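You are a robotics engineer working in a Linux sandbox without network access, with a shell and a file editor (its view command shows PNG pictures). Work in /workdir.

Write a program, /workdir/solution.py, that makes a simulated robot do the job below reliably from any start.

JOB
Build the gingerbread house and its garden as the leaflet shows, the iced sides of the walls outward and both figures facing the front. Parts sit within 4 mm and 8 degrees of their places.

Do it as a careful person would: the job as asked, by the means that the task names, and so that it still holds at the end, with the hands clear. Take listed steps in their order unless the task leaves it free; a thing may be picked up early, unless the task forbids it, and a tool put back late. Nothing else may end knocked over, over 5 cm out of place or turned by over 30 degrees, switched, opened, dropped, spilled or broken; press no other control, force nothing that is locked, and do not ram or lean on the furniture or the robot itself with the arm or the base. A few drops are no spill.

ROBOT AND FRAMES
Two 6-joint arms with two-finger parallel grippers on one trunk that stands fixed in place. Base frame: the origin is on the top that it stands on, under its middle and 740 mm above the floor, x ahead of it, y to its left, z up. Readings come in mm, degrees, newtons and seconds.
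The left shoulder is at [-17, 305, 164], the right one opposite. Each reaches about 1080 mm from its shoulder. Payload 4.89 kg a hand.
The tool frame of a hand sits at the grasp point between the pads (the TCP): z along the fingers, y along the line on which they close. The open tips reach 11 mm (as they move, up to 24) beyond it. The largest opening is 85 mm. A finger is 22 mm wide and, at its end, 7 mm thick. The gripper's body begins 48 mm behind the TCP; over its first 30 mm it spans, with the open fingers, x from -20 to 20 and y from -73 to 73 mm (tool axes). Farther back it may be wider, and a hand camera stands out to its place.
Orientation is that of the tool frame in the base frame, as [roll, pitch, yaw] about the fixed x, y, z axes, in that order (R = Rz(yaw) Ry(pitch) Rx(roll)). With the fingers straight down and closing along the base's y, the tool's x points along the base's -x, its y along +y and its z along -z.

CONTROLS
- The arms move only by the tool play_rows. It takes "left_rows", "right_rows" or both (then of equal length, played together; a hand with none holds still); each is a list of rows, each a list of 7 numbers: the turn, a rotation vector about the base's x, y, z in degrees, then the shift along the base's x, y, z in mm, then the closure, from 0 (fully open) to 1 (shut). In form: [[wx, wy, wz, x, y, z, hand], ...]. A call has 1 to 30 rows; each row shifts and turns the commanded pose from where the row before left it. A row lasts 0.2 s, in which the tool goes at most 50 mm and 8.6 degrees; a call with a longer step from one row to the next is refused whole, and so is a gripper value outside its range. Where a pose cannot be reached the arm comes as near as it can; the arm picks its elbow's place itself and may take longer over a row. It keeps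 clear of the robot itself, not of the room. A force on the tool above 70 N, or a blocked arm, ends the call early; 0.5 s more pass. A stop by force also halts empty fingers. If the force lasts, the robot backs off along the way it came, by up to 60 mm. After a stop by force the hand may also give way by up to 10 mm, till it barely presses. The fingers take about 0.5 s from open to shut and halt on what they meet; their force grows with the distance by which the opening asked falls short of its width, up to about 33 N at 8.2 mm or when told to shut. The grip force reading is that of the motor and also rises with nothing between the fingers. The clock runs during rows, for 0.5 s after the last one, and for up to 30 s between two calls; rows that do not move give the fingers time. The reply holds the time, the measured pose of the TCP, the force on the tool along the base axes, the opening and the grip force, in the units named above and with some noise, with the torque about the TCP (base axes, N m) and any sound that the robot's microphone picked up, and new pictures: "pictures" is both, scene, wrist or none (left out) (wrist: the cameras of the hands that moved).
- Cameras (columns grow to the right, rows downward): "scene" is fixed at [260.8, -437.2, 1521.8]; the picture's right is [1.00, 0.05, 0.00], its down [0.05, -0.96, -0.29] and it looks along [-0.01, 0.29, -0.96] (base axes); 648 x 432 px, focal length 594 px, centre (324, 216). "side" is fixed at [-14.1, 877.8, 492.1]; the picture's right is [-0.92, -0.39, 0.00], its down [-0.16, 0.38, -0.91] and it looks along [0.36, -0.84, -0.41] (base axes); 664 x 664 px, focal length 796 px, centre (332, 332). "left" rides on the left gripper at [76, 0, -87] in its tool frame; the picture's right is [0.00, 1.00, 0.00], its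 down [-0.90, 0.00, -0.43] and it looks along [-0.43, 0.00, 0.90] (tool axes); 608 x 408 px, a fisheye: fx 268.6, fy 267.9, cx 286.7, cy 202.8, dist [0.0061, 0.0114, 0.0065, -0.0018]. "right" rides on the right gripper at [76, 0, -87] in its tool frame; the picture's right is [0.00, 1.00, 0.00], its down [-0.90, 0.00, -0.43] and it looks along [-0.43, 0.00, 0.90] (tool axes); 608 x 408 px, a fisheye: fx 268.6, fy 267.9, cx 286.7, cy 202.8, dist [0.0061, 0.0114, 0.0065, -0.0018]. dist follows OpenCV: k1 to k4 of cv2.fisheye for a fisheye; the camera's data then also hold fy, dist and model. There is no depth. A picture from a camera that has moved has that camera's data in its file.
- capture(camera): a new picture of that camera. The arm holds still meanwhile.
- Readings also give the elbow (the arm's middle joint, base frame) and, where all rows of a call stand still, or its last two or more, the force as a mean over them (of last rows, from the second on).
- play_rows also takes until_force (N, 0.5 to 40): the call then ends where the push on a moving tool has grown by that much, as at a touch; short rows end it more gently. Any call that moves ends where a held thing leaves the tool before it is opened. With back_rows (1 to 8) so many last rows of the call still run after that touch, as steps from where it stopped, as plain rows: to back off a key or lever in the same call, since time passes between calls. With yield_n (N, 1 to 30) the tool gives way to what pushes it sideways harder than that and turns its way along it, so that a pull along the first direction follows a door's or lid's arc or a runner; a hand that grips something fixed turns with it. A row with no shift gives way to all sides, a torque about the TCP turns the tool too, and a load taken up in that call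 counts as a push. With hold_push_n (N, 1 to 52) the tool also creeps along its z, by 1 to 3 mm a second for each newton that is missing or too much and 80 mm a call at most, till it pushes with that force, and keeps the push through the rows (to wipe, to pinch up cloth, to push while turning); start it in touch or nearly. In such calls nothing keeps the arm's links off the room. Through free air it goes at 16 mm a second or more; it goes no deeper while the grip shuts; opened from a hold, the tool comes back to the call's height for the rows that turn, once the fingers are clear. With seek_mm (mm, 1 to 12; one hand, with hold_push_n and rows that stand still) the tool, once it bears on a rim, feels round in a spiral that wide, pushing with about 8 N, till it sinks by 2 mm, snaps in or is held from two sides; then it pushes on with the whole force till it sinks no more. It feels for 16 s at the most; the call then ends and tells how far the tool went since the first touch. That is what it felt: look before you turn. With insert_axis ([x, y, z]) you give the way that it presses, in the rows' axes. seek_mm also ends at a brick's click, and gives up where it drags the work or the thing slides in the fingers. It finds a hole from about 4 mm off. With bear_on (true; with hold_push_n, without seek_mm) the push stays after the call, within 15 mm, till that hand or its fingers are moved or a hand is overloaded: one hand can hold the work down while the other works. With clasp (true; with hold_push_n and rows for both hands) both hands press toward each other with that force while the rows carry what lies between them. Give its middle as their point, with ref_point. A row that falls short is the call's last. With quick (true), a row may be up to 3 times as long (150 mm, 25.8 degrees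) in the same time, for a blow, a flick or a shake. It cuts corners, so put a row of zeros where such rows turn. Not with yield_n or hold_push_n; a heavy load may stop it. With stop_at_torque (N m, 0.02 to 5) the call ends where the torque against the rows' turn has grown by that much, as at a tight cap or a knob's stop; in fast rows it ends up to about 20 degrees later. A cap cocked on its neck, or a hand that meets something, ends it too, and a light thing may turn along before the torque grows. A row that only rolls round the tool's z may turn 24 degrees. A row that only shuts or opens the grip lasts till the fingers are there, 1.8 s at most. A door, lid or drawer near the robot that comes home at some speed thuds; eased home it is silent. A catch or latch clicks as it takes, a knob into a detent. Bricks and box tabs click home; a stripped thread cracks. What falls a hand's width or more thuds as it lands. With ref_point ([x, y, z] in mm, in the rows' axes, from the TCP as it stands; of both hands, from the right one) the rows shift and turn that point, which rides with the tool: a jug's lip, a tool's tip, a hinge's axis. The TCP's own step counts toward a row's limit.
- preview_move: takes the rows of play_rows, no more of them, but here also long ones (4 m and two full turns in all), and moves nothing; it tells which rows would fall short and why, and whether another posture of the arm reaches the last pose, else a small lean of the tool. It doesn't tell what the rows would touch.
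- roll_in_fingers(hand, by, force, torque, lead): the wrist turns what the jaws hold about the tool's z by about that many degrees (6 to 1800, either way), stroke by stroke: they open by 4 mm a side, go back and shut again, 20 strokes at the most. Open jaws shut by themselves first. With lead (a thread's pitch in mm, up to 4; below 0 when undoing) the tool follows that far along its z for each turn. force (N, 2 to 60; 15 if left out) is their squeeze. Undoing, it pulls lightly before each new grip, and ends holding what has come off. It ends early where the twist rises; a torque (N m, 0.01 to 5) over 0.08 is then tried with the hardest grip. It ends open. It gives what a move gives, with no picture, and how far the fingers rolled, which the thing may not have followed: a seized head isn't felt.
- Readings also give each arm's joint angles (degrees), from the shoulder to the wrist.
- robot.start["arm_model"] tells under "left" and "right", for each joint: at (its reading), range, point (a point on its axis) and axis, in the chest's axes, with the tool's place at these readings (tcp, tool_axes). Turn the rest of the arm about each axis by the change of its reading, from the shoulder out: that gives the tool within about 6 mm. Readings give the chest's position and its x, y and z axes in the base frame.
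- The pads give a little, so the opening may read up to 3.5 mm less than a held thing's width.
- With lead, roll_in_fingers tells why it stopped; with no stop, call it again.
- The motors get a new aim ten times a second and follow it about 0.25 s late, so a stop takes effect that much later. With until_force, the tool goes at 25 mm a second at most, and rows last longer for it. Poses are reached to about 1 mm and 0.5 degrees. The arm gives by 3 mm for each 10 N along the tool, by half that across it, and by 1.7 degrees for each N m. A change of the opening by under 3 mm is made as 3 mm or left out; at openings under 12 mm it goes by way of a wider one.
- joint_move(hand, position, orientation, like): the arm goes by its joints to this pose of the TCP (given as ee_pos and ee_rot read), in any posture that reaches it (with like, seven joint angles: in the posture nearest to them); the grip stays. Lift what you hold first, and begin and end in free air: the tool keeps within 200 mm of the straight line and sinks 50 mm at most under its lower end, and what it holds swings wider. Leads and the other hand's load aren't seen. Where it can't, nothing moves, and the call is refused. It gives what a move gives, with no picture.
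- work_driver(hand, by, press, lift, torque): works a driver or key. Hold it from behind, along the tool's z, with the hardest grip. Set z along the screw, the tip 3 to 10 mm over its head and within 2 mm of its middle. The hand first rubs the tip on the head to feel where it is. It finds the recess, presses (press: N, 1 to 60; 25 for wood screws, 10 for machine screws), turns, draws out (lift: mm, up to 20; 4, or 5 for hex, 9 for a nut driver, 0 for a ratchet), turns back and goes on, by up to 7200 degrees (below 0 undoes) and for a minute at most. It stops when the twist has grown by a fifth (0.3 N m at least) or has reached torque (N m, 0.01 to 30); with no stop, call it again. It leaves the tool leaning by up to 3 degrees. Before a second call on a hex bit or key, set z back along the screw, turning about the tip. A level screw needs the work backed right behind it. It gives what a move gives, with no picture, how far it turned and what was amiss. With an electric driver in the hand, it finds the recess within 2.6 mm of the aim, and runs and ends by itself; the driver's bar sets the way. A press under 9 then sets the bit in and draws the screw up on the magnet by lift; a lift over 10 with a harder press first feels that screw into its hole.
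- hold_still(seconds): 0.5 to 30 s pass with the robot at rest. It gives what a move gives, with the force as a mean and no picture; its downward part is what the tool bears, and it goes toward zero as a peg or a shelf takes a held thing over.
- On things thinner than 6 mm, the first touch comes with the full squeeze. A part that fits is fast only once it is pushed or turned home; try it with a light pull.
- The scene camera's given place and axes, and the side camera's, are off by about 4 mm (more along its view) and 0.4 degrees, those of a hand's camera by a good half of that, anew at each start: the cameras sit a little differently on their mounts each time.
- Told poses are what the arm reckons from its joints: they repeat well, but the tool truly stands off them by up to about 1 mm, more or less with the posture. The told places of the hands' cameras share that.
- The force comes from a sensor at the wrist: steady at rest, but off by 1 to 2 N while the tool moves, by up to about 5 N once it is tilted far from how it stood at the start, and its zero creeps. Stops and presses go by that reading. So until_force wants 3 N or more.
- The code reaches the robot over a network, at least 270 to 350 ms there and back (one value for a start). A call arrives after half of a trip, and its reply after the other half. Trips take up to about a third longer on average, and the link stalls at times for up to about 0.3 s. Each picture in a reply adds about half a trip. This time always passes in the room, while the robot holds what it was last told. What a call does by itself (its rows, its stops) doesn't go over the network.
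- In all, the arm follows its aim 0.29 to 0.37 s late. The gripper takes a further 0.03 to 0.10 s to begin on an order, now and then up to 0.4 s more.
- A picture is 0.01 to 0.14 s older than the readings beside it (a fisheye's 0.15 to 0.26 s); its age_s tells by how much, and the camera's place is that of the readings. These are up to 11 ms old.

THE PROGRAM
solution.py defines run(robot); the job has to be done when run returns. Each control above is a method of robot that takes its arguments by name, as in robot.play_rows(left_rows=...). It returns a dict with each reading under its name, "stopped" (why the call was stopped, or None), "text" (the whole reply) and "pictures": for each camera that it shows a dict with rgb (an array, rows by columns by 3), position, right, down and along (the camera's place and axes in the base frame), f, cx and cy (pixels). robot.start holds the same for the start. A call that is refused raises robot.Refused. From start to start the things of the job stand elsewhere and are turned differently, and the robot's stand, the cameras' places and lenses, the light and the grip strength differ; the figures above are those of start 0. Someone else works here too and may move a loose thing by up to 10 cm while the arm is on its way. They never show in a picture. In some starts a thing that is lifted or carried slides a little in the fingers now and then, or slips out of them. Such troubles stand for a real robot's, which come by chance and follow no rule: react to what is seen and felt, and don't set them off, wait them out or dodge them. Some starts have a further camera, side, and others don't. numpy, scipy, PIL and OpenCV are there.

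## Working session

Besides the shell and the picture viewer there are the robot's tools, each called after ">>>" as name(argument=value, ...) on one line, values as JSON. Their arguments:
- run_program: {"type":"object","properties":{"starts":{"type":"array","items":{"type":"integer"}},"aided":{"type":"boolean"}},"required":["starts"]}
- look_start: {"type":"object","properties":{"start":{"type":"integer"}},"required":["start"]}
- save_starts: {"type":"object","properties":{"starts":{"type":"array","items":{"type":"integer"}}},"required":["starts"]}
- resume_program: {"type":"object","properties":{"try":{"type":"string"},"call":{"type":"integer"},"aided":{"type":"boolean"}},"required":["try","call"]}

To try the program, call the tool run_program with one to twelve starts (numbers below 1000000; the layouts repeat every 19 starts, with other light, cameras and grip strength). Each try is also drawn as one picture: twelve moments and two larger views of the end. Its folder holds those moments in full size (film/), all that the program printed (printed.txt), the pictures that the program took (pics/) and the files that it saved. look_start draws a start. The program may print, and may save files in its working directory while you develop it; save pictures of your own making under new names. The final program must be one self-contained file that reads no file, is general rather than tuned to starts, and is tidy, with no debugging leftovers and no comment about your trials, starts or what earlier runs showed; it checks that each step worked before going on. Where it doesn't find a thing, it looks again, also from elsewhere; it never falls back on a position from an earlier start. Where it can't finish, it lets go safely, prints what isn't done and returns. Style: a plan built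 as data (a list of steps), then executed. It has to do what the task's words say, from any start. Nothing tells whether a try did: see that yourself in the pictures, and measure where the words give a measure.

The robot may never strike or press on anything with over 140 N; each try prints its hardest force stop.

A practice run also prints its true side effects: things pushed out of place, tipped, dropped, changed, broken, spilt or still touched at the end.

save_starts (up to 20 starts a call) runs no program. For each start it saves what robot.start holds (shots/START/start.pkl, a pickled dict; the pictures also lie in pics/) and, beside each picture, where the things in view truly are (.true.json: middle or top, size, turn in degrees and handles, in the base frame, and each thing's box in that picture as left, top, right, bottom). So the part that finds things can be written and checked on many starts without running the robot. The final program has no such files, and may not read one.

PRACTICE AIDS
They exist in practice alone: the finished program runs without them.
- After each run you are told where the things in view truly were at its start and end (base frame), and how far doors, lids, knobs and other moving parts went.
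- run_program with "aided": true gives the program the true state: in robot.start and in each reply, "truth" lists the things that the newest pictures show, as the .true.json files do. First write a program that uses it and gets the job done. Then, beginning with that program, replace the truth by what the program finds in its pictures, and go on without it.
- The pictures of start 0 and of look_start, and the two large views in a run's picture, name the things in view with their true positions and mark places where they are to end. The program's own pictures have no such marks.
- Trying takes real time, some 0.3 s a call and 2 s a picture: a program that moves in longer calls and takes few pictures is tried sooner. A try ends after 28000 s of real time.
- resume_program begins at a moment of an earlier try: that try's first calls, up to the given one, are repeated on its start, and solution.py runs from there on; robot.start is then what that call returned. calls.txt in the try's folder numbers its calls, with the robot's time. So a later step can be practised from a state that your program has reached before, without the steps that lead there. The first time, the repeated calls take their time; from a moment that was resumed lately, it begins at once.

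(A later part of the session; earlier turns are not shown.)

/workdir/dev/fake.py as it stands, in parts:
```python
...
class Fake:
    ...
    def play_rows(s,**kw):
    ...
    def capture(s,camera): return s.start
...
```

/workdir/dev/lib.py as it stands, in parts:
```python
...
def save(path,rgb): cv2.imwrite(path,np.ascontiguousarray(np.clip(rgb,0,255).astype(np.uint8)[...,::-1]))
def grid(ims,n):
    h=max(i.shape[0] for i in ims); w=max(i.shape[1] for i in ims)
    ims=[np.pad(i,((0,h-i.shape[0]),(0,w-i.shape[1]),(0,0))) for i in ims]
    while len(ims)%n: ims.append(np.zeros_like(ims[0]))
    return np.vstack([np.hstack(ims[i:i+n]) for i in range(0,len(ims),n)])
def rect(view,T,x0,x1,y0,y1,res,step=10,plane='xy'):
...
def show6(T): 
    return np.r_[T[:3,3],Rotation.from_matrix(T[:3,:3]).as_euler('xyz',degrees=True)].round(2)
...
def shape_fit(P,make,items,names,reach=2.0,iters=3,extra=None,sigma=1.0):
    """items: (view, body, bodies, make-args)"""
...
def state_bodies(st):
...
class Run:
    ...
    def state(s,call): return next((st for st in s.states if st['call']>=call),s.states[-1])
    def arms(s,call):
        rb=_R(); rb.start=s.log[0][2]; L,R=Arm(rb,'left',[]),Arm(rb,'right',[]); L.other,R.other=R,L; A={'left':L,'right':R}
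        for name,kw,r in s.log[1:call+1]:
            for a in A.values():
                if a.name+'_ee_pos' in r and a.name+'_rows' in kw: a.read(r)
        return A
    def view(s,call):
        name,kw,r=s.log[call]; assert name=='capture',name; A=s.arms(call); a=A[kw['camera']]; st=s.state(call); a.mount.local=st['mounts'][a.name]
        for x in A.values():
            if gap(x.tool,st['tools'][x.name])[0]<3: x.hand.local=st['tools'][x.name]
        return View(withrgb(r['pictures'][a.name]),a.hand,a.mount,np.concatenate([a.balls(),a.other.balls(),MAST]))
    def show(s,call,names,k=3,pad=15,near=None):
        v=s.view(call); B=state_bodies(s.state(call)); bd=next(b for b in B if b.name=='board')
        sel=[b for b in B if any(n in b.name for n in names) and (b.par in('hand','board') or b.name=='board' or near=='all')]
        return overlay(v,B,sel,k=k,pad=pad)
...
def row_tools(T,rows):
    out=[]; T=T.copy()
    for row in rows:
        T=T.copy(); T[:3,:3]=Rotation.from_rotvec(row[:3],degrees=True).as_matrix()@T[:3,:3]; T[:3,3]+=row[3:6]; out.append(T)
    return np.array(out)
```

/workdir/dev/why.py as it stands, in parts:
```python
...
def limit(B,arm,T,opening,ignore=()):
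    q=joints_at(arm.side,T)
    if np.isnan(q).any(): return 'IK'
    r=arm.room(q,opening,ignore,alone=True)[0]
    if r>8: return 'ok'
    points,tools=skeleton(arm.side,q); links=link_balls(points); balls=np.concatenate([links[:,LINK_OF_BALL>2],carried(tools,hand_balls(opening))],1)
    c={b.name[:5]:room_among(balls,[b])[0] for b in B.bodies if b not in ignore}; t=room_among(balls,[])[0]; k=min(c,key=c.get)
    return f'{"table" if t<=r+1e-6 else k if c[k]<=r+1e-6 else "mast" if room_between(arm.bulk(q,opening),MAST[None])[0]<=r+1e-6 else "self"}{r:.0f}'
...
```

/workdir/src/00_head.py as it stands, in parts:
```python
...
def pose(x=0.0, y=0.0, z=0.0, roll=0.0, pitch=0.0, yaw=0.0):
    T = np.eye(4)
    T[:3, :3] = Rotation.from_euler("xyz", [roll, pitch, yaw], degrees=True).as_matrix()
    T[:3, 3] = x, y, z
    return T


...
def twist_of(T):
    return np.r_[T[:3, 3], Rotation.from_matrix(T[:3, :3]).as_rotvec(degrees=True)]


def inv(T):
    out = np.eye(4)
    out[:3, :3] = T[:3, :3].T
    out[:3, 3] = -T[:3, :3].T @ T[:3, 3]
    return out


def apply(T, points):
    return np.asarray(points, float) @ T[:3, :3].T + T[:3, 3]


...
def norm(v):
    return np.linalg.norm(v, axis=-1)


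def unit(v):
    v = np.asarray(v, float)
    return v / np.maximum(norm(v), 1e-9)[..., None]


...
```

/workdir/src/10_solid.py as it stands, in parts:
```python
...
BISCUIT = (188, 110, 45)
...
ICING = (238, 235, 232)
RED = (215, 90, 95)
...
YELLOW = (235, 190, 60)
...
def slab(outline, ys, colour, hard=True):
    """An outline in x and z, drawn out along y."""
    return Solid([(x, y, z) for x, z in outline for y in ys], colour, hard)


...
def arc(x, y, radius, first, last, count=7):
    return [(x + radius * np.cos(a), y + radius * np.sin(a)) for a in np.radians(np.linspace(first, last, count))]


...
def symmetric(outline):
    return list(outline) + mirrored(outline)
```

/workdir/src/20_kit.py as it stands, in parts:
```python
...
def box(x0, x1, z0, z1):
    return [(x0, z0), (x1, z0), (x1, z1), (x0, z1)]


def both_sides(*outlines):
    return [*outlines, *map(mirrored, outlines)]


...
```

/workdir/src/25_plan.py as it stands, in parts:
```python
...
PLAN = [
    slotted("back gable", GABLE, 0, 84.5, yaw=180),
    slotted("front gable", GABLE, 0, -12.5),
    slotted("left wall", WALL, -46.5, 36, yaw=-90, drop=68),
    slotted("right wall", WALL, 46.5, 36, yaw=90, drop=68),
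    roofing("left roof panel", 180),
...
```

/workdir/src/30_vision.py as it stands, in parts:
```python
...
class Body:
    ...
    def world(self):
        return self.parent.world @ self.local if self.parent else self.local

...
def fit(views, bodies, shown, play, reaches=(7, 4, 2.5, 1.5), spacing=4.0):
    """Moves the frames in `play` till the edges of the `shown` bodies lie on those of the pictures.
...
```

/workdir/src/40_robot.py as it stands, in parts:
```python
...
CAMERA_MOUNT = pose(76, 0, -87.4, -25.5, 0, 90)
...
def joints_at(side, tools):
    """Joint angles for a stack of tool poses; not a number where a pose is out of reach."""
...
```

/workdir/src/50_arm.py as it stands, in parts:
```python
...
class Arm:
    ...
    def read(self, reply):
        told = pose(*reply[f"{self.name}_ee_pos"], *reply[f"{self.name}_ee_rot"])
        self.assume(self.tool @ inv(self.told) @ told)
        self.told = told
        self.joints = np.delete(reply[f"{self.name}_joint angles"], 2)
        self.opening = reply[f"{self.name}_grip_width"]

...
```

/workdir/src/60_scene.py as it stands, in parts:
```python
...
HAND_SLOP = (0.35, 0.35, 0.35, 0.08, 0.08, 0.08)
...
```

```bash
cd /workdir && cat > dev/a4.py <<'EOF'
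exec(open('/workdir/dev/lib.py').read())
R=Run('007_start0'); h='right'; sd=-1
r=R.log[0][2]; C=pose(*r[h+'_ee_pos'],*r[h+'_ee_rot'])
for i,(n,kw,r) in enumerate(R.log[1:170],1):
    if h+'_rows' not in kw: continue
    T=row_tools(C,kw[h+'_rows']); d=T[-1][:3,3]-C[:3,3]; q0=joints_at(sd,T[max(len(T)-5,0)] if len(T)>4 else C)[0]; C=T[-1]; M=pose(*r[h+'_ee_pos'],*r[h+'_ee_rot'])
    e=np.r_[M[:3,3]-C[:3,3],Rotation.from_matrix(M[:3,:3]@C[:3,:3].T).as_rotvec(degrees=True)]
    qc=joints_at(sd,C)[0]
    if i>45: print(i,len(T),'move',d.round(1),'err',e.round(1),'dq',(joints_at(sd,M)[0]-qc).round(2),'dir',np.sign((qc-q0).round(2)).astype(int),'F' if 'until_force' in kw else '')
    if r['stopped']: C=M
EOF
python3 dev/a4.py | cut -c1-200
```

```text
49 14 move [  41.5 -261.3  113. ] err [-0.1 -0.3 -0.3 -0.1  0.1  0.1] dq [-0.01  0.03  0.02 -0.02  0.05 -0.11] dir [-1 -1 -1 -1  1  1] 
51 7 move [ -0.3   0.6 -54.2] err [ 0.1 -0.4  0.  -0.2 -0.2 -0.2] dq [ 0.12 -0.02  0.05  0.16  0.26  0.3 ] dir [-1  1  1  1 -1  1] 
53 6 move [ 0.4  0.6 -0.3] err [-0.3 -0.  -0.6  0.2  0.   0.1] dq [-0.15 -0.07  0.16  0.12 -0.23 -0.21] dir [-1  1 -1 -1 -1 -1] 
54 9 move [  0.3  -0.4 -35.4] err [-0.4  0.7  0.4  0.1 -0.  -0.2] dq [ 0.09 -0.06 -0.01 -0.03 -0.06  0.29] dir [1 1 1 1 1 1] F
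55 3 move [0. 0. 0.] err [-0.4  0.7  0.3  0.1 -0.  -0.2] dq [ 0.09 -0.05 -0.   -0.01 -0.06  0.29] dir [0 0 0 0 0 0] 
56 8 move [ 0.  0. 45.] err [-0.8  0.3  0.1  0.1 -0.  -0.2] dq [ 0.05 -0.12  0.08  0.   -0.06  0.24] dir [ 0 -1 -1 -1  0  0] 
58 16 move [-67.5 240.3  19.4] err [-0.6  0.5 -0.1  0.   0.2 -0.3] dq [ 0.01  0.05 -0.07 -0.1  -0.16  0.32] dir [ 1  1 -1 -1  0 -1] 
59 6 move [ -0.3  -0.2 -29.8] err [-0.   0.4  0.1  0.1 -0.2  0.1] dq [ 0.08 -0.03  0.08  0.26  0.12  0.01] dir [ 1  1  1  1  1 -1] 
65 25 move [  61.7 -651.8  254.3] err [-0.7  0.6  0.2  0.  -0.1 -0. ] dq [-0.14 -0.18  0.08 -0.05 -0.1  -0.12] dir [-1 -1 -1 -1 -1 -1] 
73 24 move [ -60.5  652.9 -223.5] err [-0.5  0.7 -0.1  0.3 -0.2 -0.1] dq [ 0.07 -0.11  0.23  0.48 -0.06  0.15] dir [ 1  1  1  1 -1  1] 
74 6 move [ -0.2  -0.1 -29.7] err [-0.8  0.1 -0.   0.1 -0.3 -0.1] dq [ 0.15 -0.12  0.23  0.39  0.14  0.3 ] dir [1 1 1 1 1 1] 
80 25 move [  61.5 -652.5  253.4] err [-0.5  1.  -0.2  0.2  0.1  0.1] dq [ 0.04 -0.02 -0.01 -0.23  0.02 -0.02] dir [-1 -1 -1 -1 -1 -1] 
88 24 move [ -61.9  652.1 -223.1] err [-0.3  0.9 -0.3  0.1 -0.   0. ] dq [ 0.07  0.07 -0.01  0.14 -0.03  0.07] dir [1 1 1 1 1 1] 
89 6 move [ -0.2   0.2 -29.9] err [-1.2  0.6  0.6  0.  -0.2 -0.1] dq [ 0.22 -0.05 -0.    0.04  0.13  0.27] dir [-1  1  1  1 -1 -1] 
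93 6 move [  0.7  -0.1 -16.5] err [-1.   0.6 -0.3  0.2 -0.2  0. ] dq [ 0.13 -0.06  0.22  0.44  0.01  0.08] dir [-1  1  1  1 -1 -1] 
96 6 move [-1.4  0.2  1.7] err [-0.5  0.4 -0.2  0.2 -0.2  0.1] dq [ 0.1  -0.08  0.22  0.45  0.05  0.01] dir [ 1 -1 -1 -1  0  1] 
99 6 move [0.3 0.3 0.3] err [-0.7  0.2 -0.1  0.3  0.1 -0.1] dq [-0.03 -0.1   0.18  0.25 -0.22  0.07] dir [-1  1 -1 -1 -1 -1] 
100 7 move [  0.1   0.2 -16.6] err [-0.7  0.6 -0.1  0.3 -0.1  0.2] dq [ 0.07 -0.09  0.21  0.43 -0.07 -0.14] dir [ 1  1  1  1  1 -1] F
103 3 move [0. 0. 0.] err [-0.7  0.6 -0.1  0.3 -0.1  0.2] dq [ 0.07 -0.09  0.21  0.43 -0.07 -0.14] dir [0 0 0 0 0 0] 
104 8 move [-0.3  0.  45. ] err [-1.3  0.4 -0.2  0.3 -0.1  0.2] dq [ 0.11 -0.14  0.28  0.44 -0.07 -0.1 ] dir [ 1 -1 -1 -1  0  1] 
115 24 move [  63.2 -653.1  239.3] err [-1.1  0.3 -0.2  0.3  0.2 -0.1] dq [-0.13  0.06 -0.1  -0.39  0.01 -0.04] dir [-1 -1 -1 -1 -1 -1] 
119 25 move [  -8.3  653.6 -320.3] err [-0.5 -0.3 -0.   0.1 -0.1 -0.3] dq [-0.08 -0.2   0.35  0.33 -0.18  0.09] dir [ 1  1 -1  1 -1  1] 
130 15 move [  11.  -282.8  297.5] err [-1.   0.1  0.4  0.2  0.2 -0.1] dq [-0.15 -0.1  -0.   -0.22 -0.24 -0.08] dir [-1 -1  1 -1  1 -1] 
132 29 move [ -6.5 229.6  -0.4] err [-0.5  0.1 -0.2 -0.2 -0.1 -0.1] dq [ 0.17  0.09 -0.09 -0.17  0.24  0.26] dir [ 1  1 -1  1  1 -1] 
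134 9 move [ -0.5 190.    0.6] err [-0.3 -0.7  0.1 -0.2  0.  -0.2] dq [ 0.03  0.05 -0.16 -0.37  0.11  0.25] dir [ 1  1 -1 -1  1  1] 
136 30 move [   3.3 -789.2   22.5] err [-0.8 -0.6  0.2  0.2  0.1 -0.2] dq [-0.24  0.06 -0.1  -0.22 -0.05 -0.07] dir [-1 -1  1 -1 -1  1] 
140 25 move [  -7.3  653.5 -320.7] err [-0.2 -0.7 -0.1  0.2  0.1 -0.4] dq [-0.18 -0.17  0.38  0.25 -0.3   0.  ] dir [ 1  1 -1  1 -1  1] 
153 24 move [ -33.3 -220.9   79.1] err [-0.  -0.5  0.3 -0.6  0.3 -0.4] dq [ 0.22  0.33 -0.4  -0.6   0.38  0.58] dir [-1 -1  1  1  1 -1] 
155 7 move [ -0.8  -0.8 -54.7] err [-0.8 -0.6  0.4 -0.3  0.1 -0.2] dq [ 0.14 -0.03 -0.12 -0.39  0.24  0.35] dir [-1  1  1  1 -1 -1] 
157 6 move [ 0.7  0.5 -0.2] err [-0.5 -1.5 -0.4 -0.   0.1 -0.3] dq [-0.21 -0.17  0.17 -0.07  0.    0.1 ] dir [ 1  1 -1 -1  1 -1] 
158 9 move [ -0.5   0.9 -35.2] err [-1.  -0.4 -0.  -0.3  0.1  0.1] dq [ 0.21  0.   -0.08 -0.32  0.27  0.12] dir [1 1 1 1 1 1] F
159 3 move [0. 0. 0.] err [-1.  -0.4 -0.  -0.3  0.1  0.1] dq [ 0.21  0.   -0.08 -0.32  0.27  0.12] dir [0 0 0 0 0 0] 
160 8 move [ 0.  0. 45.] err [-1.1 -0.4  0.5 -0.3  0.1  0.1] dq [ 0.22 -0.04 -0.13 -0.41  0.27  0.13] dir [ 0 -1 -1 -1  0  0] 
162 29 move [ 30.7 261.7  77.6] err [-0.9 -0.6 -0.2  0.7 -0.4  0.1] dq [-0.05 -0.48  0.85  1.14 -0.17 -0.17] dir [ 1  1 -1 -1 -1  1] 
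163 6 move [ -0.2   0.2 -29.3] err [-1.4 -1.  -0.5  0.6 -0.7  0.2] dq [ 0.11 -0.51  0.98  1.33  0.15 -0.05] dir [1 1 1 1 1 1] 
168 6 move [  0.2  -0.2 -15.5] err [-1.6 -1.1  0.3  0.4 -0.5 -0.2] dq [ 0.12 -0.46  0.76  0.94  0.14  0.34] dir [-1  1  1  1 -1 -1] 
```

```bash
cd /workdir && cat > dev/a5.py <<'EOF'
exec(open('/workdir/dev/lib.py').read())
R=Run('007_start2')
caps=[i for i,l in enumerate(R.log) if l[0]=='capture']; print(caps)
ims=[]
for c in (130,131):
    if c in caps: ims.append(R.show(c,['gable','wall'],k=3,pad=5))
for c in (152,154): ims.append(R.show(c,['roof'],k=2,pad=5))
print([i.shape for i in ims])
save('/workdir/tmp/a.png',grid(ims,2))
EOF
python3 dev/a5.py
```

```text
[4, 6, 8, 10, 13, 15, 17, 20, 22, 24, 26, 28, 36, 40, 42, 43, 46, 47, 50, 51, 54, 56, 64, 66, 69, 71, 73, 77, 79, 81, 82, 85, 86, 89, 90, 92, 94, 102, 104, 106, 107, 110, 111, 114, 115, 117, 119, 127, 129, 131, 132, 135, 136, 139, 140, 143, 145, 152, 154, 156, 158, 160, 163, 165, 167, 170, 172, 174, 176, 179, 183, 185, 187, 189, 192, 196, 198, 200, 203, 205, 209, 211, 213, 216, 218, 224, 226, 228, 230, 232, 234, 236, 239, 241, 243, 245, 248, 250, 252, 254]
[(675, 606, 3), (482, 478, 3), (236, 490, 3)]
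```

View /workdir/tmp/a.png

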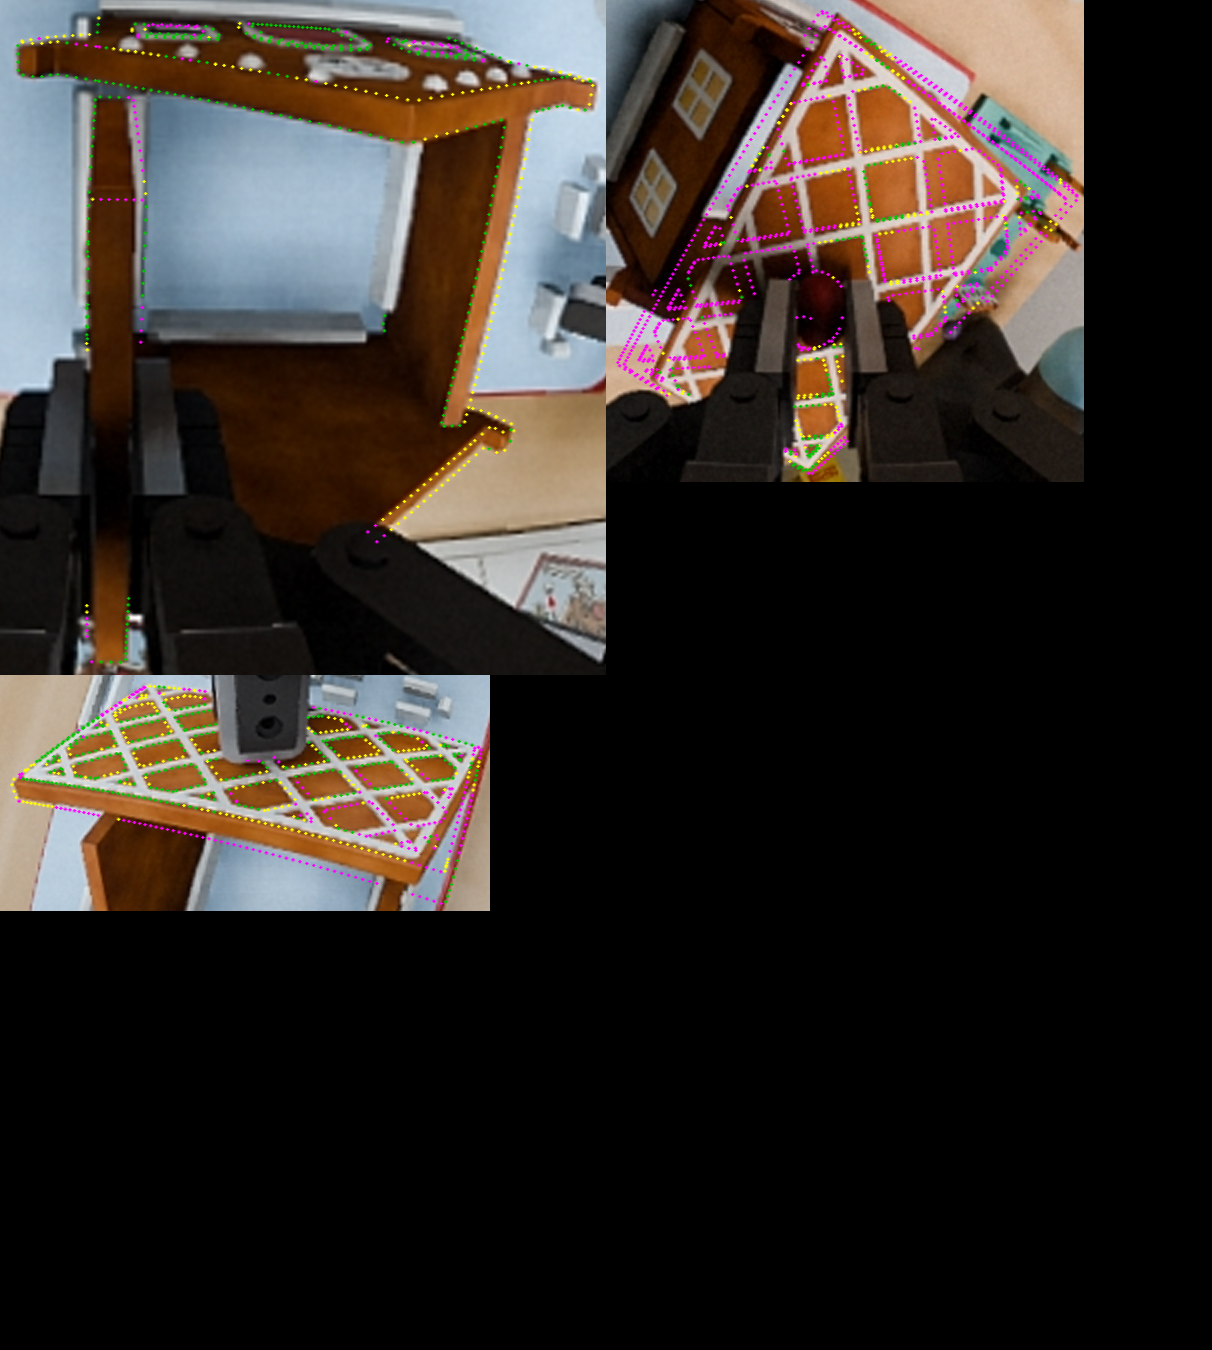

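```bash
cd /workdir && cat >> dev/lib.py <<'EOF'
def best_faces(runs,name,side=-1,n=4,pars=('hand','board','tray',None),axis=1):
    """views that show a part's face best: (quality, run, call, index of body)"""
    out=[]
    for R in runs:
        for c,(nm,kw,r) in enumerate(R.log):
            if nm!='capture': continue
            st=R.state(c)
            if st['call']-c>3 or st['call']<c: continue
            p=r['pictures'][kw['camera']]; eye=np.array(p['position'])
            for k,(bn,T,par) in enumerate(st['bodies']):
                if bn==name and par in pars:
                    d=eye-apply(T,[0,0,30] if axis==1 else [0,0,0]); 
                    if unit(-d)@p['along']>0.8: out.append((side*unit(d)@T[:3,axis]/norm(d)**2*1e4,R,c,k))
    return sorted(out,key=lambda o:-o[0])[:n]
EOF
cat > dev/a6.py <<'EOF'
exec(open('/workdir/dev/lib.py').read())
runs=[Run(f'007_start{s}') for s in (0,2,11)]
ims=[]
for name,(x,z) in (('gable',(70,108)),('wall',(50,62))):
  for q,R,c,k in best_faces(runs,name,n=2):
    v=R.view(c); B=state_bodies(R.state(c)); b=B[k]; fit([v],B,[b],{b:(2,1,2,1,1,1)})
    print(name,R.dir[-8:],c,q); ims.append(rect(v,b.world@pose(y=-3),-x,x,-4,z,0.25,plane='xz'))
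save('/workdir/tmp/a.png',grid(ims,2))
EOF
python3 dev/a6.py
```

```text
gable 7_start2 135 0.13836663563931492
gable 7_start2 110 0.12083186434011481
wall 7_start2 140 0.2306478397069489
wall 7_start2 136 0.2306462885250756
```

View /workdir/tmp/a.png

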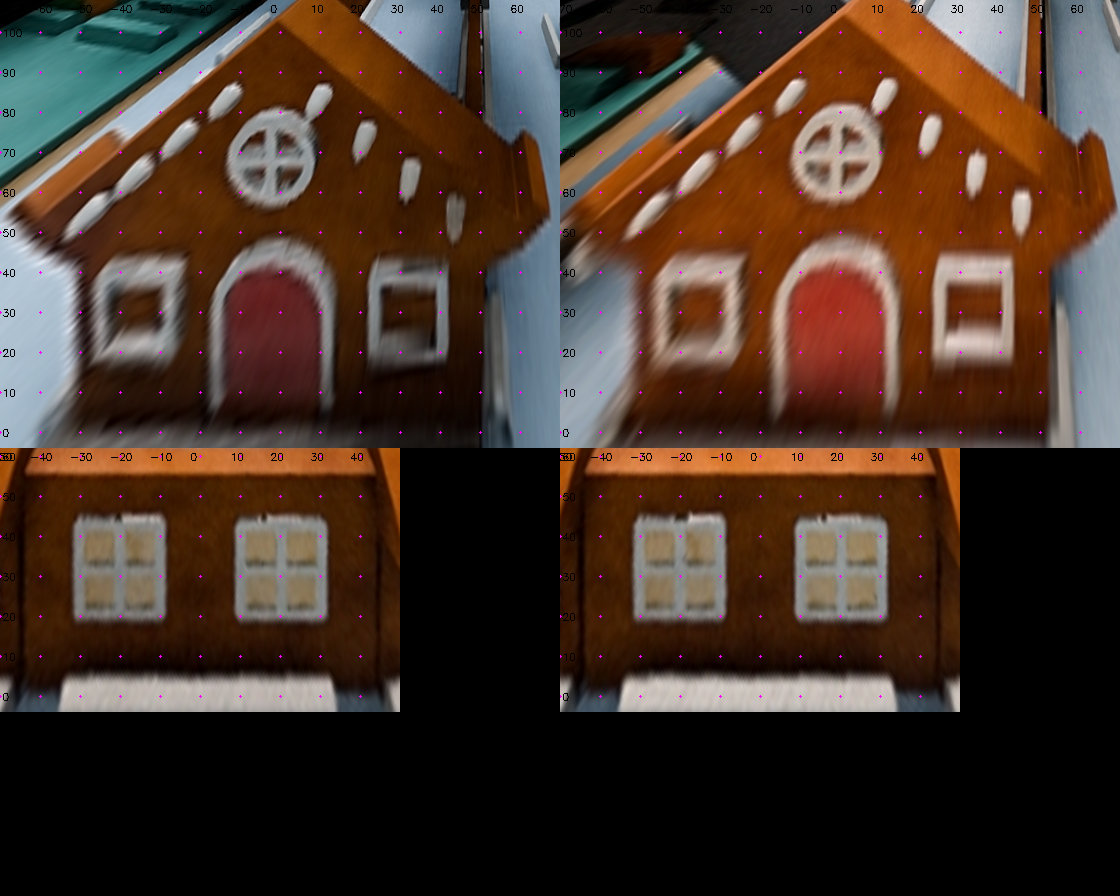

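```bash
cd /workdir && cat >> dev/lib.py <<'EOF'
def items_for(runs,name,limit={},pars=('board','tray'),dist=270,nominal=True,every=1,play=(0.6,0.3,0.2,0.3,0.1,0.3)):
    items=[]; extra={}
    for R in runs:
        shared={}
        for c,(nm,kw,r) in enumerate(R.log):
            if nm!='capture' or c>limit.get(R.dir.split('/')[-1],1e9): continue
            st=R.state(c)
            if st['call']-c>3 or st['call']<c: continue
            p=r['pictures'][kw['camera']]; eye=np.array(p['position']); v=None
            for k,(bn,T,par) in enumerate(st['bodies']):
                d=apply(T,[0,0,20])-eye
                if bn==name and par in pars and norm(d)<dist and unit(d)@p['along']>0.6:
                    if v is None:
                        v=R.view(c); B=state_bodies(st); G=[b for b in B if b.name in('board','tray') and norm(b.world[:2,3]-T[:2,3])<200]
                        if G: fit([v],B,G,{v.hand:HAND_SLOP})
                    b=B[k]
                    if par=='board':
                        bd=next(x for x in B if x.name=='board'); s=min((s for s in PLAN if s.kind.name==name),key=lambda s:norm((bd.world@s.place)[:3,3]-T[:3,3]))
                        if nominal: b.local=bd.world@s.place
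                    items.append((v,b,B,())); extra[b]=play
    items=items[::every]
    return items,{it[1]:extra[it[1]] for it in items}
EOF
cat > dev/a7.py <<'EOF'
exec(open('/workdir/dev/lib.py').read())
runs=[Run(f'007_start{s}') for s in (0,2,11)]
lim={'007_start0':152,'007_start11':119,'007_start2':150}
def gable(P):
    f,b,r=P['f'],P['b'],P['r']
    pieces=[symmetric([(P['w'],0),(P['w'],P['e']),(0,P['t'])]),*both_sides([(49,P['a']),(P['bx'],P['bz']),(P['cx'],P['cz']),(49,P['e']+0.84)],[(P['bx'],P['bz']),(P['dx'],P['dz']),(P['ex'],P['ez']),(P['gx'],P['gz'])])]
    S=[slab(o,(f,b),BISCUIT) for o in pieces]
    door=lambda R:arc(0,P['dh'],R,0,180)+[(-R,P['d0']),(R,P['d0'])]
    pip=[(door(P['R1']),ICING),(door(P['R2']),RED)]+[(o,ICING) for o in both_sides(box(P['x0'],P['x1'],P['z0'],P['z1']))]+[(o,BISCUIT) for o in both_sides(box(P['x0']+P['k'],P['x1']-P['k'],P['z0']+P['k'],P['z1']-P['k']))]
    pip+=[(arc(0,P['oz'],P['oR'],0,330,12),ICING)]
    return S+[slab(o,(r-0.02*i,f+0.1),c,False) for i,(o,c) in enumerate(pip)]
P=dict(f=-2.6,b=3.2,r=-3.5,w=50,e=62,t=104,a=41.5,bx=59.8,bz=47.6,cx=63,cz=51.3,dx=66.3,dz=55.2,ex=61.9,ez=58.9,gx=55.4,gz=51.3,dh=36,d0=12,R1=14.5,R2=11,x0=22.5,x1=42,z0=23.5,z1=45,k=3,oz=70,oR=11)
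items,extra=items_for(runs,'gable',lim,every=2); print(len(items))
shape_fit(P,gable,items,[k for k in P if k not in('cx','cz','gx','gz')],reach=3,iters=3,extra=extra)
shape_fit(P,gable,items,[k for k in P if k not in('cx','cz','gx','gz')],reach=1.5,iters=2,extra=extra)
def wall(P):
    f,b,r=P['f'],P['b'],P['r']
    pip=[(o,ICING) for o in both_sides(box(P['x0'],P['x1'],P['z0'],P['z1']))]+[(o,YELLOW) for o in both_sides(box(P['x0']+P['k'],P['x1']-P['k'],P['z0']+P['k'],P['z1']-P['k']))]
    return [slab(box(-P['w'],P['w'],0,P['t']),(f,b),BISCUIT)]+[slab(o,(r-0.02*i,f+0.1),c,False) for i,(o,c) in enumerate(pip)]
P=dict(f=-2.6,b=3.2,r=-3.5,w=44,t=56,x0=8.3,x1=31.7,z0=20.3,z1=45.7,k=3)
items,extra=items_for(runs,'wall',lim,every=2); print(len(items))
shape_fit(P,wall,items,list(P),reach=3,iters=3,extra=extra)
shape_fit(P,wall,items,list(P),reach=1.5,iters=2,extra=extra)
EOF
export OMP_NUM_THREADS=1; time python3 dev/a7.py
```

```text
68
fit 13726 0.95 0.256 {'f': -2.4, 'b': 3.2, 'r': -3.4, 'w': 49.7, 'e': 61.4, 't': 103.5, 'a': 41.8, 'bx': 58.7, 'bz': 47.7, 'dx': 66.3, 'dz': 55.6, 'ex': 62.6, 'ez': 58.8, 'dh': 35.4, 'd0': 14.0, 'R1': 14.5, 'R2': 11.7, 'x0': 22.9, 'x1': 41.6, 'z0': 25.3, 'z1': 45.0, 'k': 3.0, 'oz': 71.7, 'oR': 10.5}
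fit 13693 0.94 0.232 {'f': -2.5, 'b': 3.2, 'r': -3.5, 'w': 49.7, 'e': 61.4, 't': 103.4, 'a': 41.7, 'bx': 58.7, 'bz': 47.6, 'dx': 66.3, 'dz': 55.5, 'ex': 62.7, 'ez': 58.8, 'dh': 35.2, 'd0': 14.1, 'R1': 14.4, 'R2': 11.6, 'x0': 22.9, 'x1': 41.6, 'z0': 25.0, 'z1': 44.8, 'k': 3.0, 'oz': 71.6, 'oR': 10.5}
26
fit 2769 0.93 0.327 {'f': -3.2, 'b': 3.4, 'r': -4.2, 'w': 44.0, 't': 55.2, 'x0': 8.5, 'x1': 31.4, 'z0': 20.7, 'z1': 45.1, 'k': 2.8}
fit 2770 0.93 0.305 {'f': -3.3, 'b': 3.3, 'r': -4.2, 'w': 44.0, 't': 55.0, 'x0': 8.5, 'x1': 31.5, 'z0': 20.5, 'z1': 45.0, 'k': 2.8}
real	0m44.380s
user	0m43.589s
sys	0m0.744s
```

```bash
cd /workdir && cat > dev/a8.py <<'EOF'
exec(open('/workdir/dev/lib.py').read())
R=Run('007_start2'); print({t['name']:t['size'] for t in R.log[0][2]['truth']})
ims=[]
for c,name,z in ((127,'wall',56),(102,'wall',56),(119,'wall',56),(94,'wall',56),(139,'wall',56),(114,'wall',56)):
    v=R.view(c); B=state_bodies(R.state(c)); T=v.hand.local; b=min((b for b in B if b.name==name),key=lambda b:norm(b.world[:3,3]-T[:3,3]))
    print(c,show6(inv(T)@b.world),twist_of(inv(CAMERA_MOUNT)@v.mount.local).round(1))
    ims.append(rect(v,b.world@pose(z=z,yaw=90),-12,12,-50,50,0.125,step=4))
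save('/workdir/tmp/a.png',grid(ims,6))
EOF
python3 dev/a8.py
```

```text
{'iced house board': [290.0, 220.0, 26.0], 'gingerbread gable': [133.0, 7.0, 104.0], 'gingerbread wall': [88.0, 7.0, 56.0], 'forked tree half': [56.0, 7.0, 60.0], 'pointed tree half': [56.0, 7.0, 76.0], 'gingerbread man': [43.0, 7.0, 64.0], 'snowman biscuit': [32.0, 7.0, 66.0], 'biscuit fence': [72.0, 7.0, 36.0], 'gingerbread roof panel': [124.0, 75.0, 23.0], 'lollipop': [21.0, 21.0, 58.0]}
127 [   0.8     0.08   59.19 -179.97   -0.85 -179.09] [-0.3  3.5 -1.5 -0.2  0.2 -0. ]
102 [   0.04   -0.76   63.14 -179.84    0.32  179.97] [ 0.  -0.8 -2.2 -0.  -0.1  0. ]
119 [ -1.1   -0.1   96.36 180.     0.37 179.94] [-0.3  3.5 -1.5 -0.2  0.2 -0. ]
94 [  -0.55    1.06   96.61 -179.56    0.06 -179.84] [ 0.  -0.8 -2.2 -0.  -0.1  0. ]
139 [   0.43   -0.34  105.79  179.99   -2.54 -179.18] [-0.3  3.5 -1.5 -0.2  0.2 -0. ]
114 [  0.5   -1.41 108.08 179.28   0.06 179.86] [ 0.  -0.8 -2.2 -0.  -0.1  0. ]
```

View /workdir/tmp/a.png

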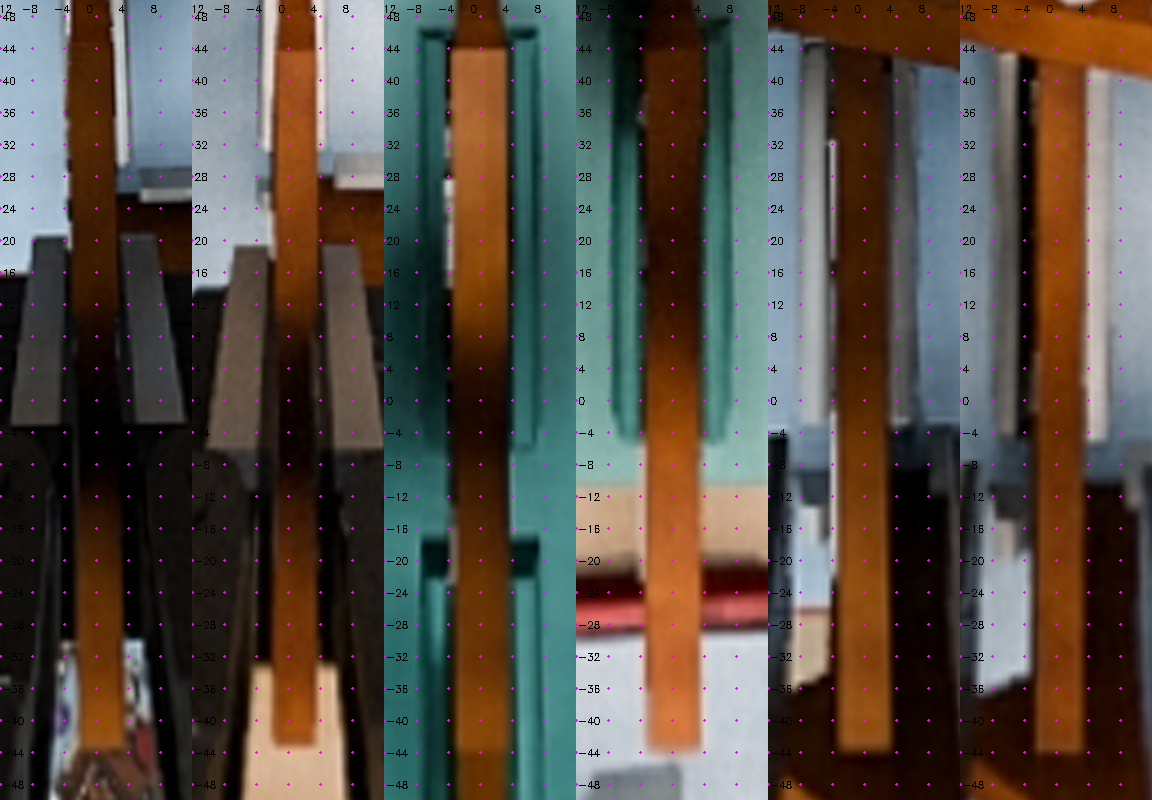

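```bash
cd /workdir && cat > dev/a9.py <<'EOF'
src=open('/workdir/dev/a7.py').read()
exec(src[:src.index("P=dict(f=-2.6")]); exec(src[src.index("def wall(P)"):src.index("P=dict(f=-2.6,b=3.2,r=-3.5,w=44")])
G=dict(f=-3,b=3,r=-3.5,w=50,e=62,t=104,a=41.5,bx=59.8,bz=47.6,cx=63,cz=51.3,dx=66.3,dz=55.2,ex=61.9,ez=58.9,gx=55.4,gz=51.3,dh=35.4,d0=14,R1=14.5,R2=11.6,x0=22.9,x1=41.6,z0=25.3,z1=45,k=3,oz=71.7,oR=10.5)
W=dict(f=-3,b=3,r=-3.5,w=44,t=56,x0=8.5,x1=31.5,z0=20.7,z1=45.7,k=3)
for name,make,P0 in (('gable',gable,G),('wall',wall,W)):
  for par in ('tray','hand','board'):
    P=dict(P0); items,extra=items_for(runs,name,lim,pars=(par,),every=2 if par=='board' else 1,dist=230); print(name,par,len(items),end=' ')
    shape_fit(P,make,items,['f','b','r','w','t'],reach=2.5,iters=4,extra=extra)
R=runs[1]
save('/workdir/tmp/a.png',grid([cv2.resize(R.view(c).rgb[50:300,0:400],None,fx=1.5,fy=1.5) for c in (224,232)],2))
EOF
export OMP_NUM_THREADS=1; time python3 dev/a9.py
```

```text
gable tray 6 fit 859 1.0 0.29 {'f': -3.5, 'b': 3.4, 'r': -4.0, 'w': 50.9, 't': 103.2}
gable hand 39 fit 6173 0.97 0.289 {'f': -2.4, 'b': 2.8, 'r': -3.0, 'w': 49.7, 't': 103.3}
gable board 53 fit 13793 0.93 0.312 {'f': -2.4, 'b': 3.3, 'r': -3.4, 'w': 49.5, 't': 103.4}
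wall tray 17 fit 1635 0.97 0.201 {'f': -3.6, 'b': 3.4, 'r': -4.2, 'w': 43.8, 't': 55.5}
wall hand 34 fit 2991 0.93 0.202 {'f': -2.4, 'b': 3.0, 'r': -3.0, 'w': 43.8, 't': 55.4}
wall board 8 fit 1476 0.96 0.166 {'f': -2.6, 'b': 3.3, 'r': -3.1, 'w': 44.1, 't': 56.0}
real	1m4.882s
user	1m4.356s
sys	0m0.496s
```

View /workdir/runs/007_start2/film.png

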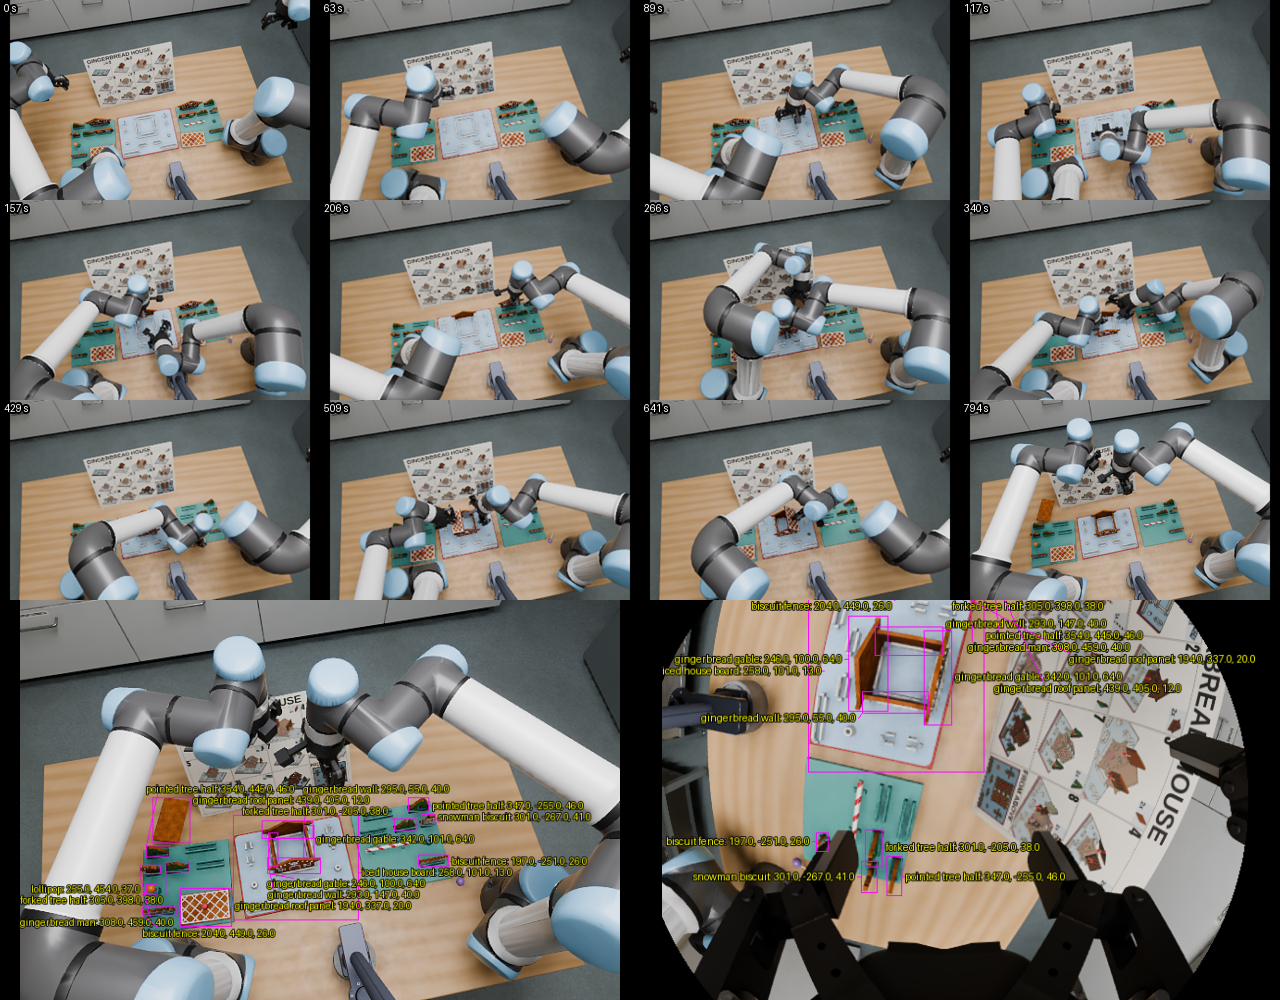

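```bash
cd /workdir && cat > solution.py <<'EOF'
def run(robot):
    def g(c,h='left',n=3):
        r=robot.play_rows(**{h+'_rows':[[0,0,0,0,0,0,c]]*n}); return r[h+'_grip_width'],r[h+'_grasp_force'],r[h+'_ft_force']
    for c in (.91,.915,.92,.925,.93,.935,.94,.95,.96,.98):
        a=g(c); r=robot.hold_still(seconds=1); robot.capture(camera='left'); b=g(.8); robot.capture(camera='left'); print(c,a,r['left_grip_width'],r['left_grasp_force'])
    robot.play_rows(left_rows=[[0,0,0,0,0,20,.8]]*3)
    for c in (.78,.8,.82,.85,.88,.9,.91,.92,.93,.94,.95,.96,.98):
        g(.6); print('air',c,g(c)[:2],end='; ')
EOF
```

```text
(no output)
```

>>> resume_program(try="007_start0", call=30)

```text
start 0: the program ran to its end; ended at 226 s after 77 calls; force stops 0; side effects: none; picture: runs/008_start0/film.png
truly, at the start (base frame, mm): iced house board middle [269.0, 64.0, 13.0], turned -5.0 degrees; gingerbread gable middle [365.0, 278.0, 60.0], turned -92.0 degrees; gingerbread gable middle [335.0, -189.0, 60.0], turned -89.0 degrees; gingerbread wall middle [318.0, 258.0, 36.0], turned -92.0 degrees; gingerbread wall middle [289.0, -168.0, 36.0], turned -89.0 degrees; forked tree half middle [321.0, 342.0, 38.0], turned -92.0 degrees; forked tree half middle [290.0, -251.0, 38.0], turned -89.0 degrees; pointed tree half middle [369.0, 390.0, 46.0], turned -92.0 degrees; pointed tree half middle [336.0, -301.0, 46.0], turned -89.0 degrees; gingerbread man middle [323.0, 404.0, 40.0], turned -92.0 degrees; snowman biscuit middle [290.0, -313.0, 41.0], turned -89.0 degrees; biscuit fence middle [218.0, 391.0, 26.0], turned -92.0 degrees; biscuit fence middle [186.0, -299.0, 26.0], turned -89.0 degrees; gingerbread roof panel middle [211.0, 279.0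, 20.0], turned -92.0 degrees; lollipop middle [263.0, 415.0, 18.0], turned 163.0 degrees; gingerbread roof panel middle [181.0, -187.0, 20.0], turned -89.0 degrees
truly, at the end (base frame, mm): iced house board middle [269.0, 64.0, 13.0], turned -5.0 degrees; gingerbread gable middle [364.0, 278.0, 60.0], turned -92.0 degrees; gingerbread gable middle [335.0, -189.0, 60.0], turned -89.0 degrees; gingerbread wall middle [318.0, 258.0, 36.0], turned -92.0 degrees; gingerbread wall middle [289.0, -168.0, 36.0], turned -89.0 degrees; forked tree half middle [321.0, 342.0, 38.0], turned -92.0 degrees; forked tree half middle [290.0, -251.0, 38.0], turned -89.0 degrees; pointed tree half middle [369.0, 390.0, 46.0], turned -92.0 degrees; pointed tree half middle [336.0, -301.0, 46.0], turned -89.0 degrees; gingerbread man middle [323.0, 404.0, 40.0], turned -92.0 degrees; snowman biscuit middle [290.0, -313.0, 41.0], turned -89.0 degrees; biscuit fence middle [218.0, 391.0, 26.0], turned -92.0 degrees; biscuit fence middle [186.0, -299.0, 26.0], turned -89.0 degrees; gingerbread roof panel middle [211.0, 279.0, 20.0], turned -92.0 degrees; lollipop middle [263.0, 415.0, 18.0], turned 163.0 degrees; gingerbread roof panel middle [181.0, -187.0, 20.0], turned -89.0 degrees
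0.91 (8.3, 0.1, [0.6, 0.2, -0.3]) 8.3 0.0
0.915 (6.8, 1.0, [0.3, 0.2, 0.0]) 6.8 0.9
0.92 (6.8, 2.3, [0.3, 0.3, -0.2]) 6.8 1.8
0.925 (7.1, 0.1, [0.5, 0.4, -0.3]) 7.1 0.0
0.93 (5.6, 24.1, [0.5, 0.2, -0.5]) 5.6 24.4
0.935 (6.0, 0.3, [0.5, 0.3, -0.6]) 6.0 0.3
0.94 (6.0, 5.5, [0.5, 0.2, -0.1]) 6.0 5.6
0.95 (6.0, 5.3, [0.3, 0.6, -0.2]) 6.0 5.3
0.96 (5.3, 30.3, [0.2, 0.3, 0.0]) 4.8 30.3
0.98 (4.8, 30.2, [0.3, 0.5, -0.4]) 4.8 30.4
air 0.78 (18.9, 0.0); air 0.8 (16.8, 0.0); air 0.82 (14.8, 0.0); air 0.85 (12.8, 0.0); air 0.88 (10.0, 0.1); air 0.9 (8.0, 0.1); air 0.91 (7.7, 0.1); air 0.92 (7.7, 0.1); air 0.93 (5.3, 0.1); air 0.94 (4.8, 0.0); air 0.95 (3.6, 0.1); air 0.96 (3.2, 0.1); air 0.98 (0.9, 0.1);
```

```bash
cd /workdir && cat > dev/a10.py <<'EOF'
exec(open('/workdir/dev/lib.py').read())
R=Run('007_start2'); ims=[]
print([t for t in R.log[152][2]['truth'] if 'roof' in t['name']]); print([t for t in R.log[232][2]['truth'] if 'roof' in t['name']])
g=pose(0,0,33.5,-180,0,-150)
v=R.view(145); B=state_bodies(R.state(145)); b=min((b for b in B if 'roof' in b.name),key=lambda b:norm(b.world[:3,3]-v.hand.local[:3,3]))
ims.append(rect(v,b.world@pose(z=7),-70,70,-50,50,0.25))
for c in (152,154):
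    v=R.view(c); T=R.arms(c)['left'].told@inv(g); ims.append(rect(v,T@pose(z=7-2.5),-70,70,-50,50,0.25))
v=R.view(232); ims.append(rect(v,pose(439,405,12,yaw=-16),-70,70,-50,50,0.25))
save('/workdir/tmp/a.png',grid(ims,2))
EOF
python3 dev/a10.py
```

```text
[{'name': 'gingerbread roof panel', 'centre': [194.0, 337.0, 20.0], 'size': [124.0, 75.0, 23.0], 'yaw': -93.0, 'tilt': 0, 'foot_top_z': [8.0, 31.0]}, {'name': 'gingerbread roof panel', 'centre': [293.0, 143.0, 124.0], 'size': [124.0, 75.0, 23.0], 'yaw': 178.0, 'tilt': 40, 'foot_top_z': [88.0, 159.0]}]
[{'name': 'gingerbread roof panel', 'centre': [194.0, 337.0, 20.0], 'size': [124.0, 75.0, 23.0], 'yaw': -93.0, 'tilt': 0, 'foot_top_z': [8.0, 31.0]}, {'name': 'gingerbread roof panel', 'centre': [439.0, 405.0, 12.0], 'size': [124.0, 75.0, 23.0], 'yaw': -16.0, 'tilt': 151, 'foot_top_z': [-18.0, 43.0]}]
```

View /workdir/tmp/a.png

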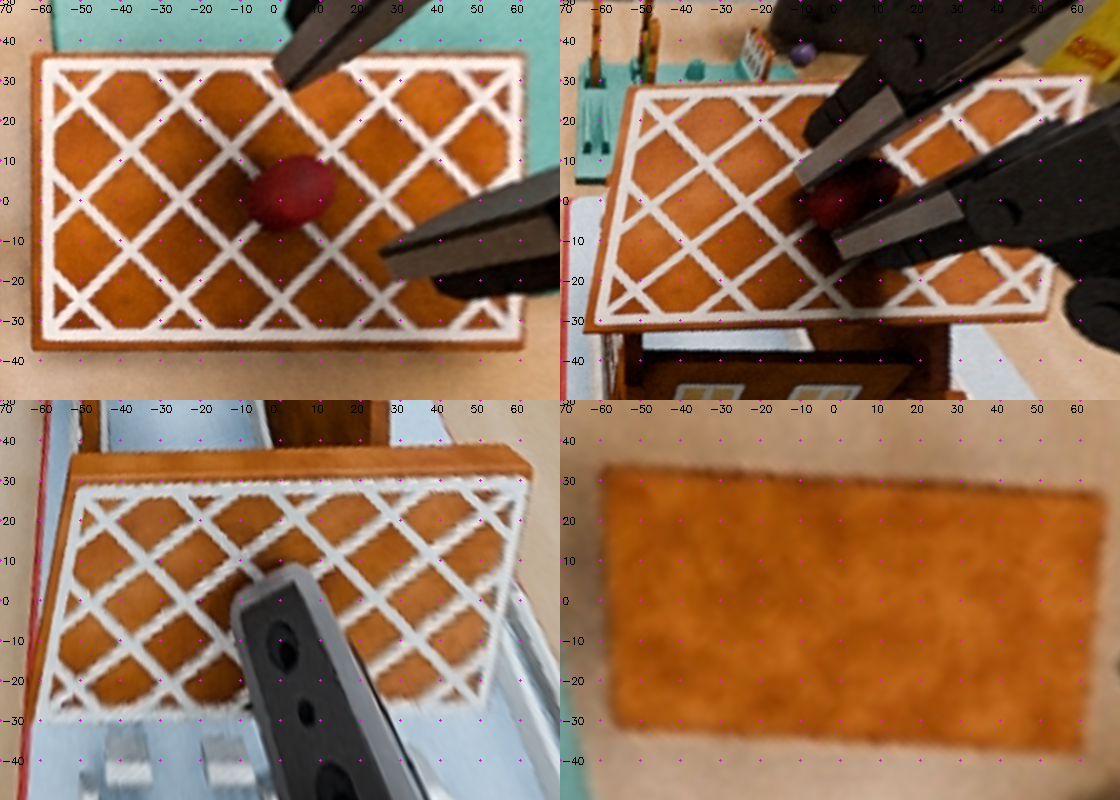

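```bash
cd /workdir && cat > solution.py <<'EOF'
import numpy as np
def run(robot):
    def cl(o): return float(np.interp(o, [0, 8.9, 25.1, 42.4, 85.2], [1, 0.9, 0.7, 0.5, 0]))
    def g(o,h='left',n=3):
        r=robot.play_rows(**{h+'_rows':[[0,0,0,0,0,0,cl(o)]]*n}); return r[h+'_grip_width'],r[h+'_grasp_force']
    for o in (17.5,17,16.5,16.5,16,16,15.5,15.5,15,15,14.5,14.5,14,14,13.5,13,12,11,10,8,0):
        a=g(o); r=robot.hold_still(seconds=1); robot.capture(camera='left'); b=g(26); robot.hold_still(seconds=1); robot.capture(camera='left'); print(o,a,r['left_grip_width'],r['left_grasp_force'],end='; ')
    robot.hold_still(seconds=30); robot.capture(camera='left')
    for o in (17,16,15,14,13):
        a=g(o); b=g(26); print(o,a,end='; ')
EOF
```

```text
(no output)
```

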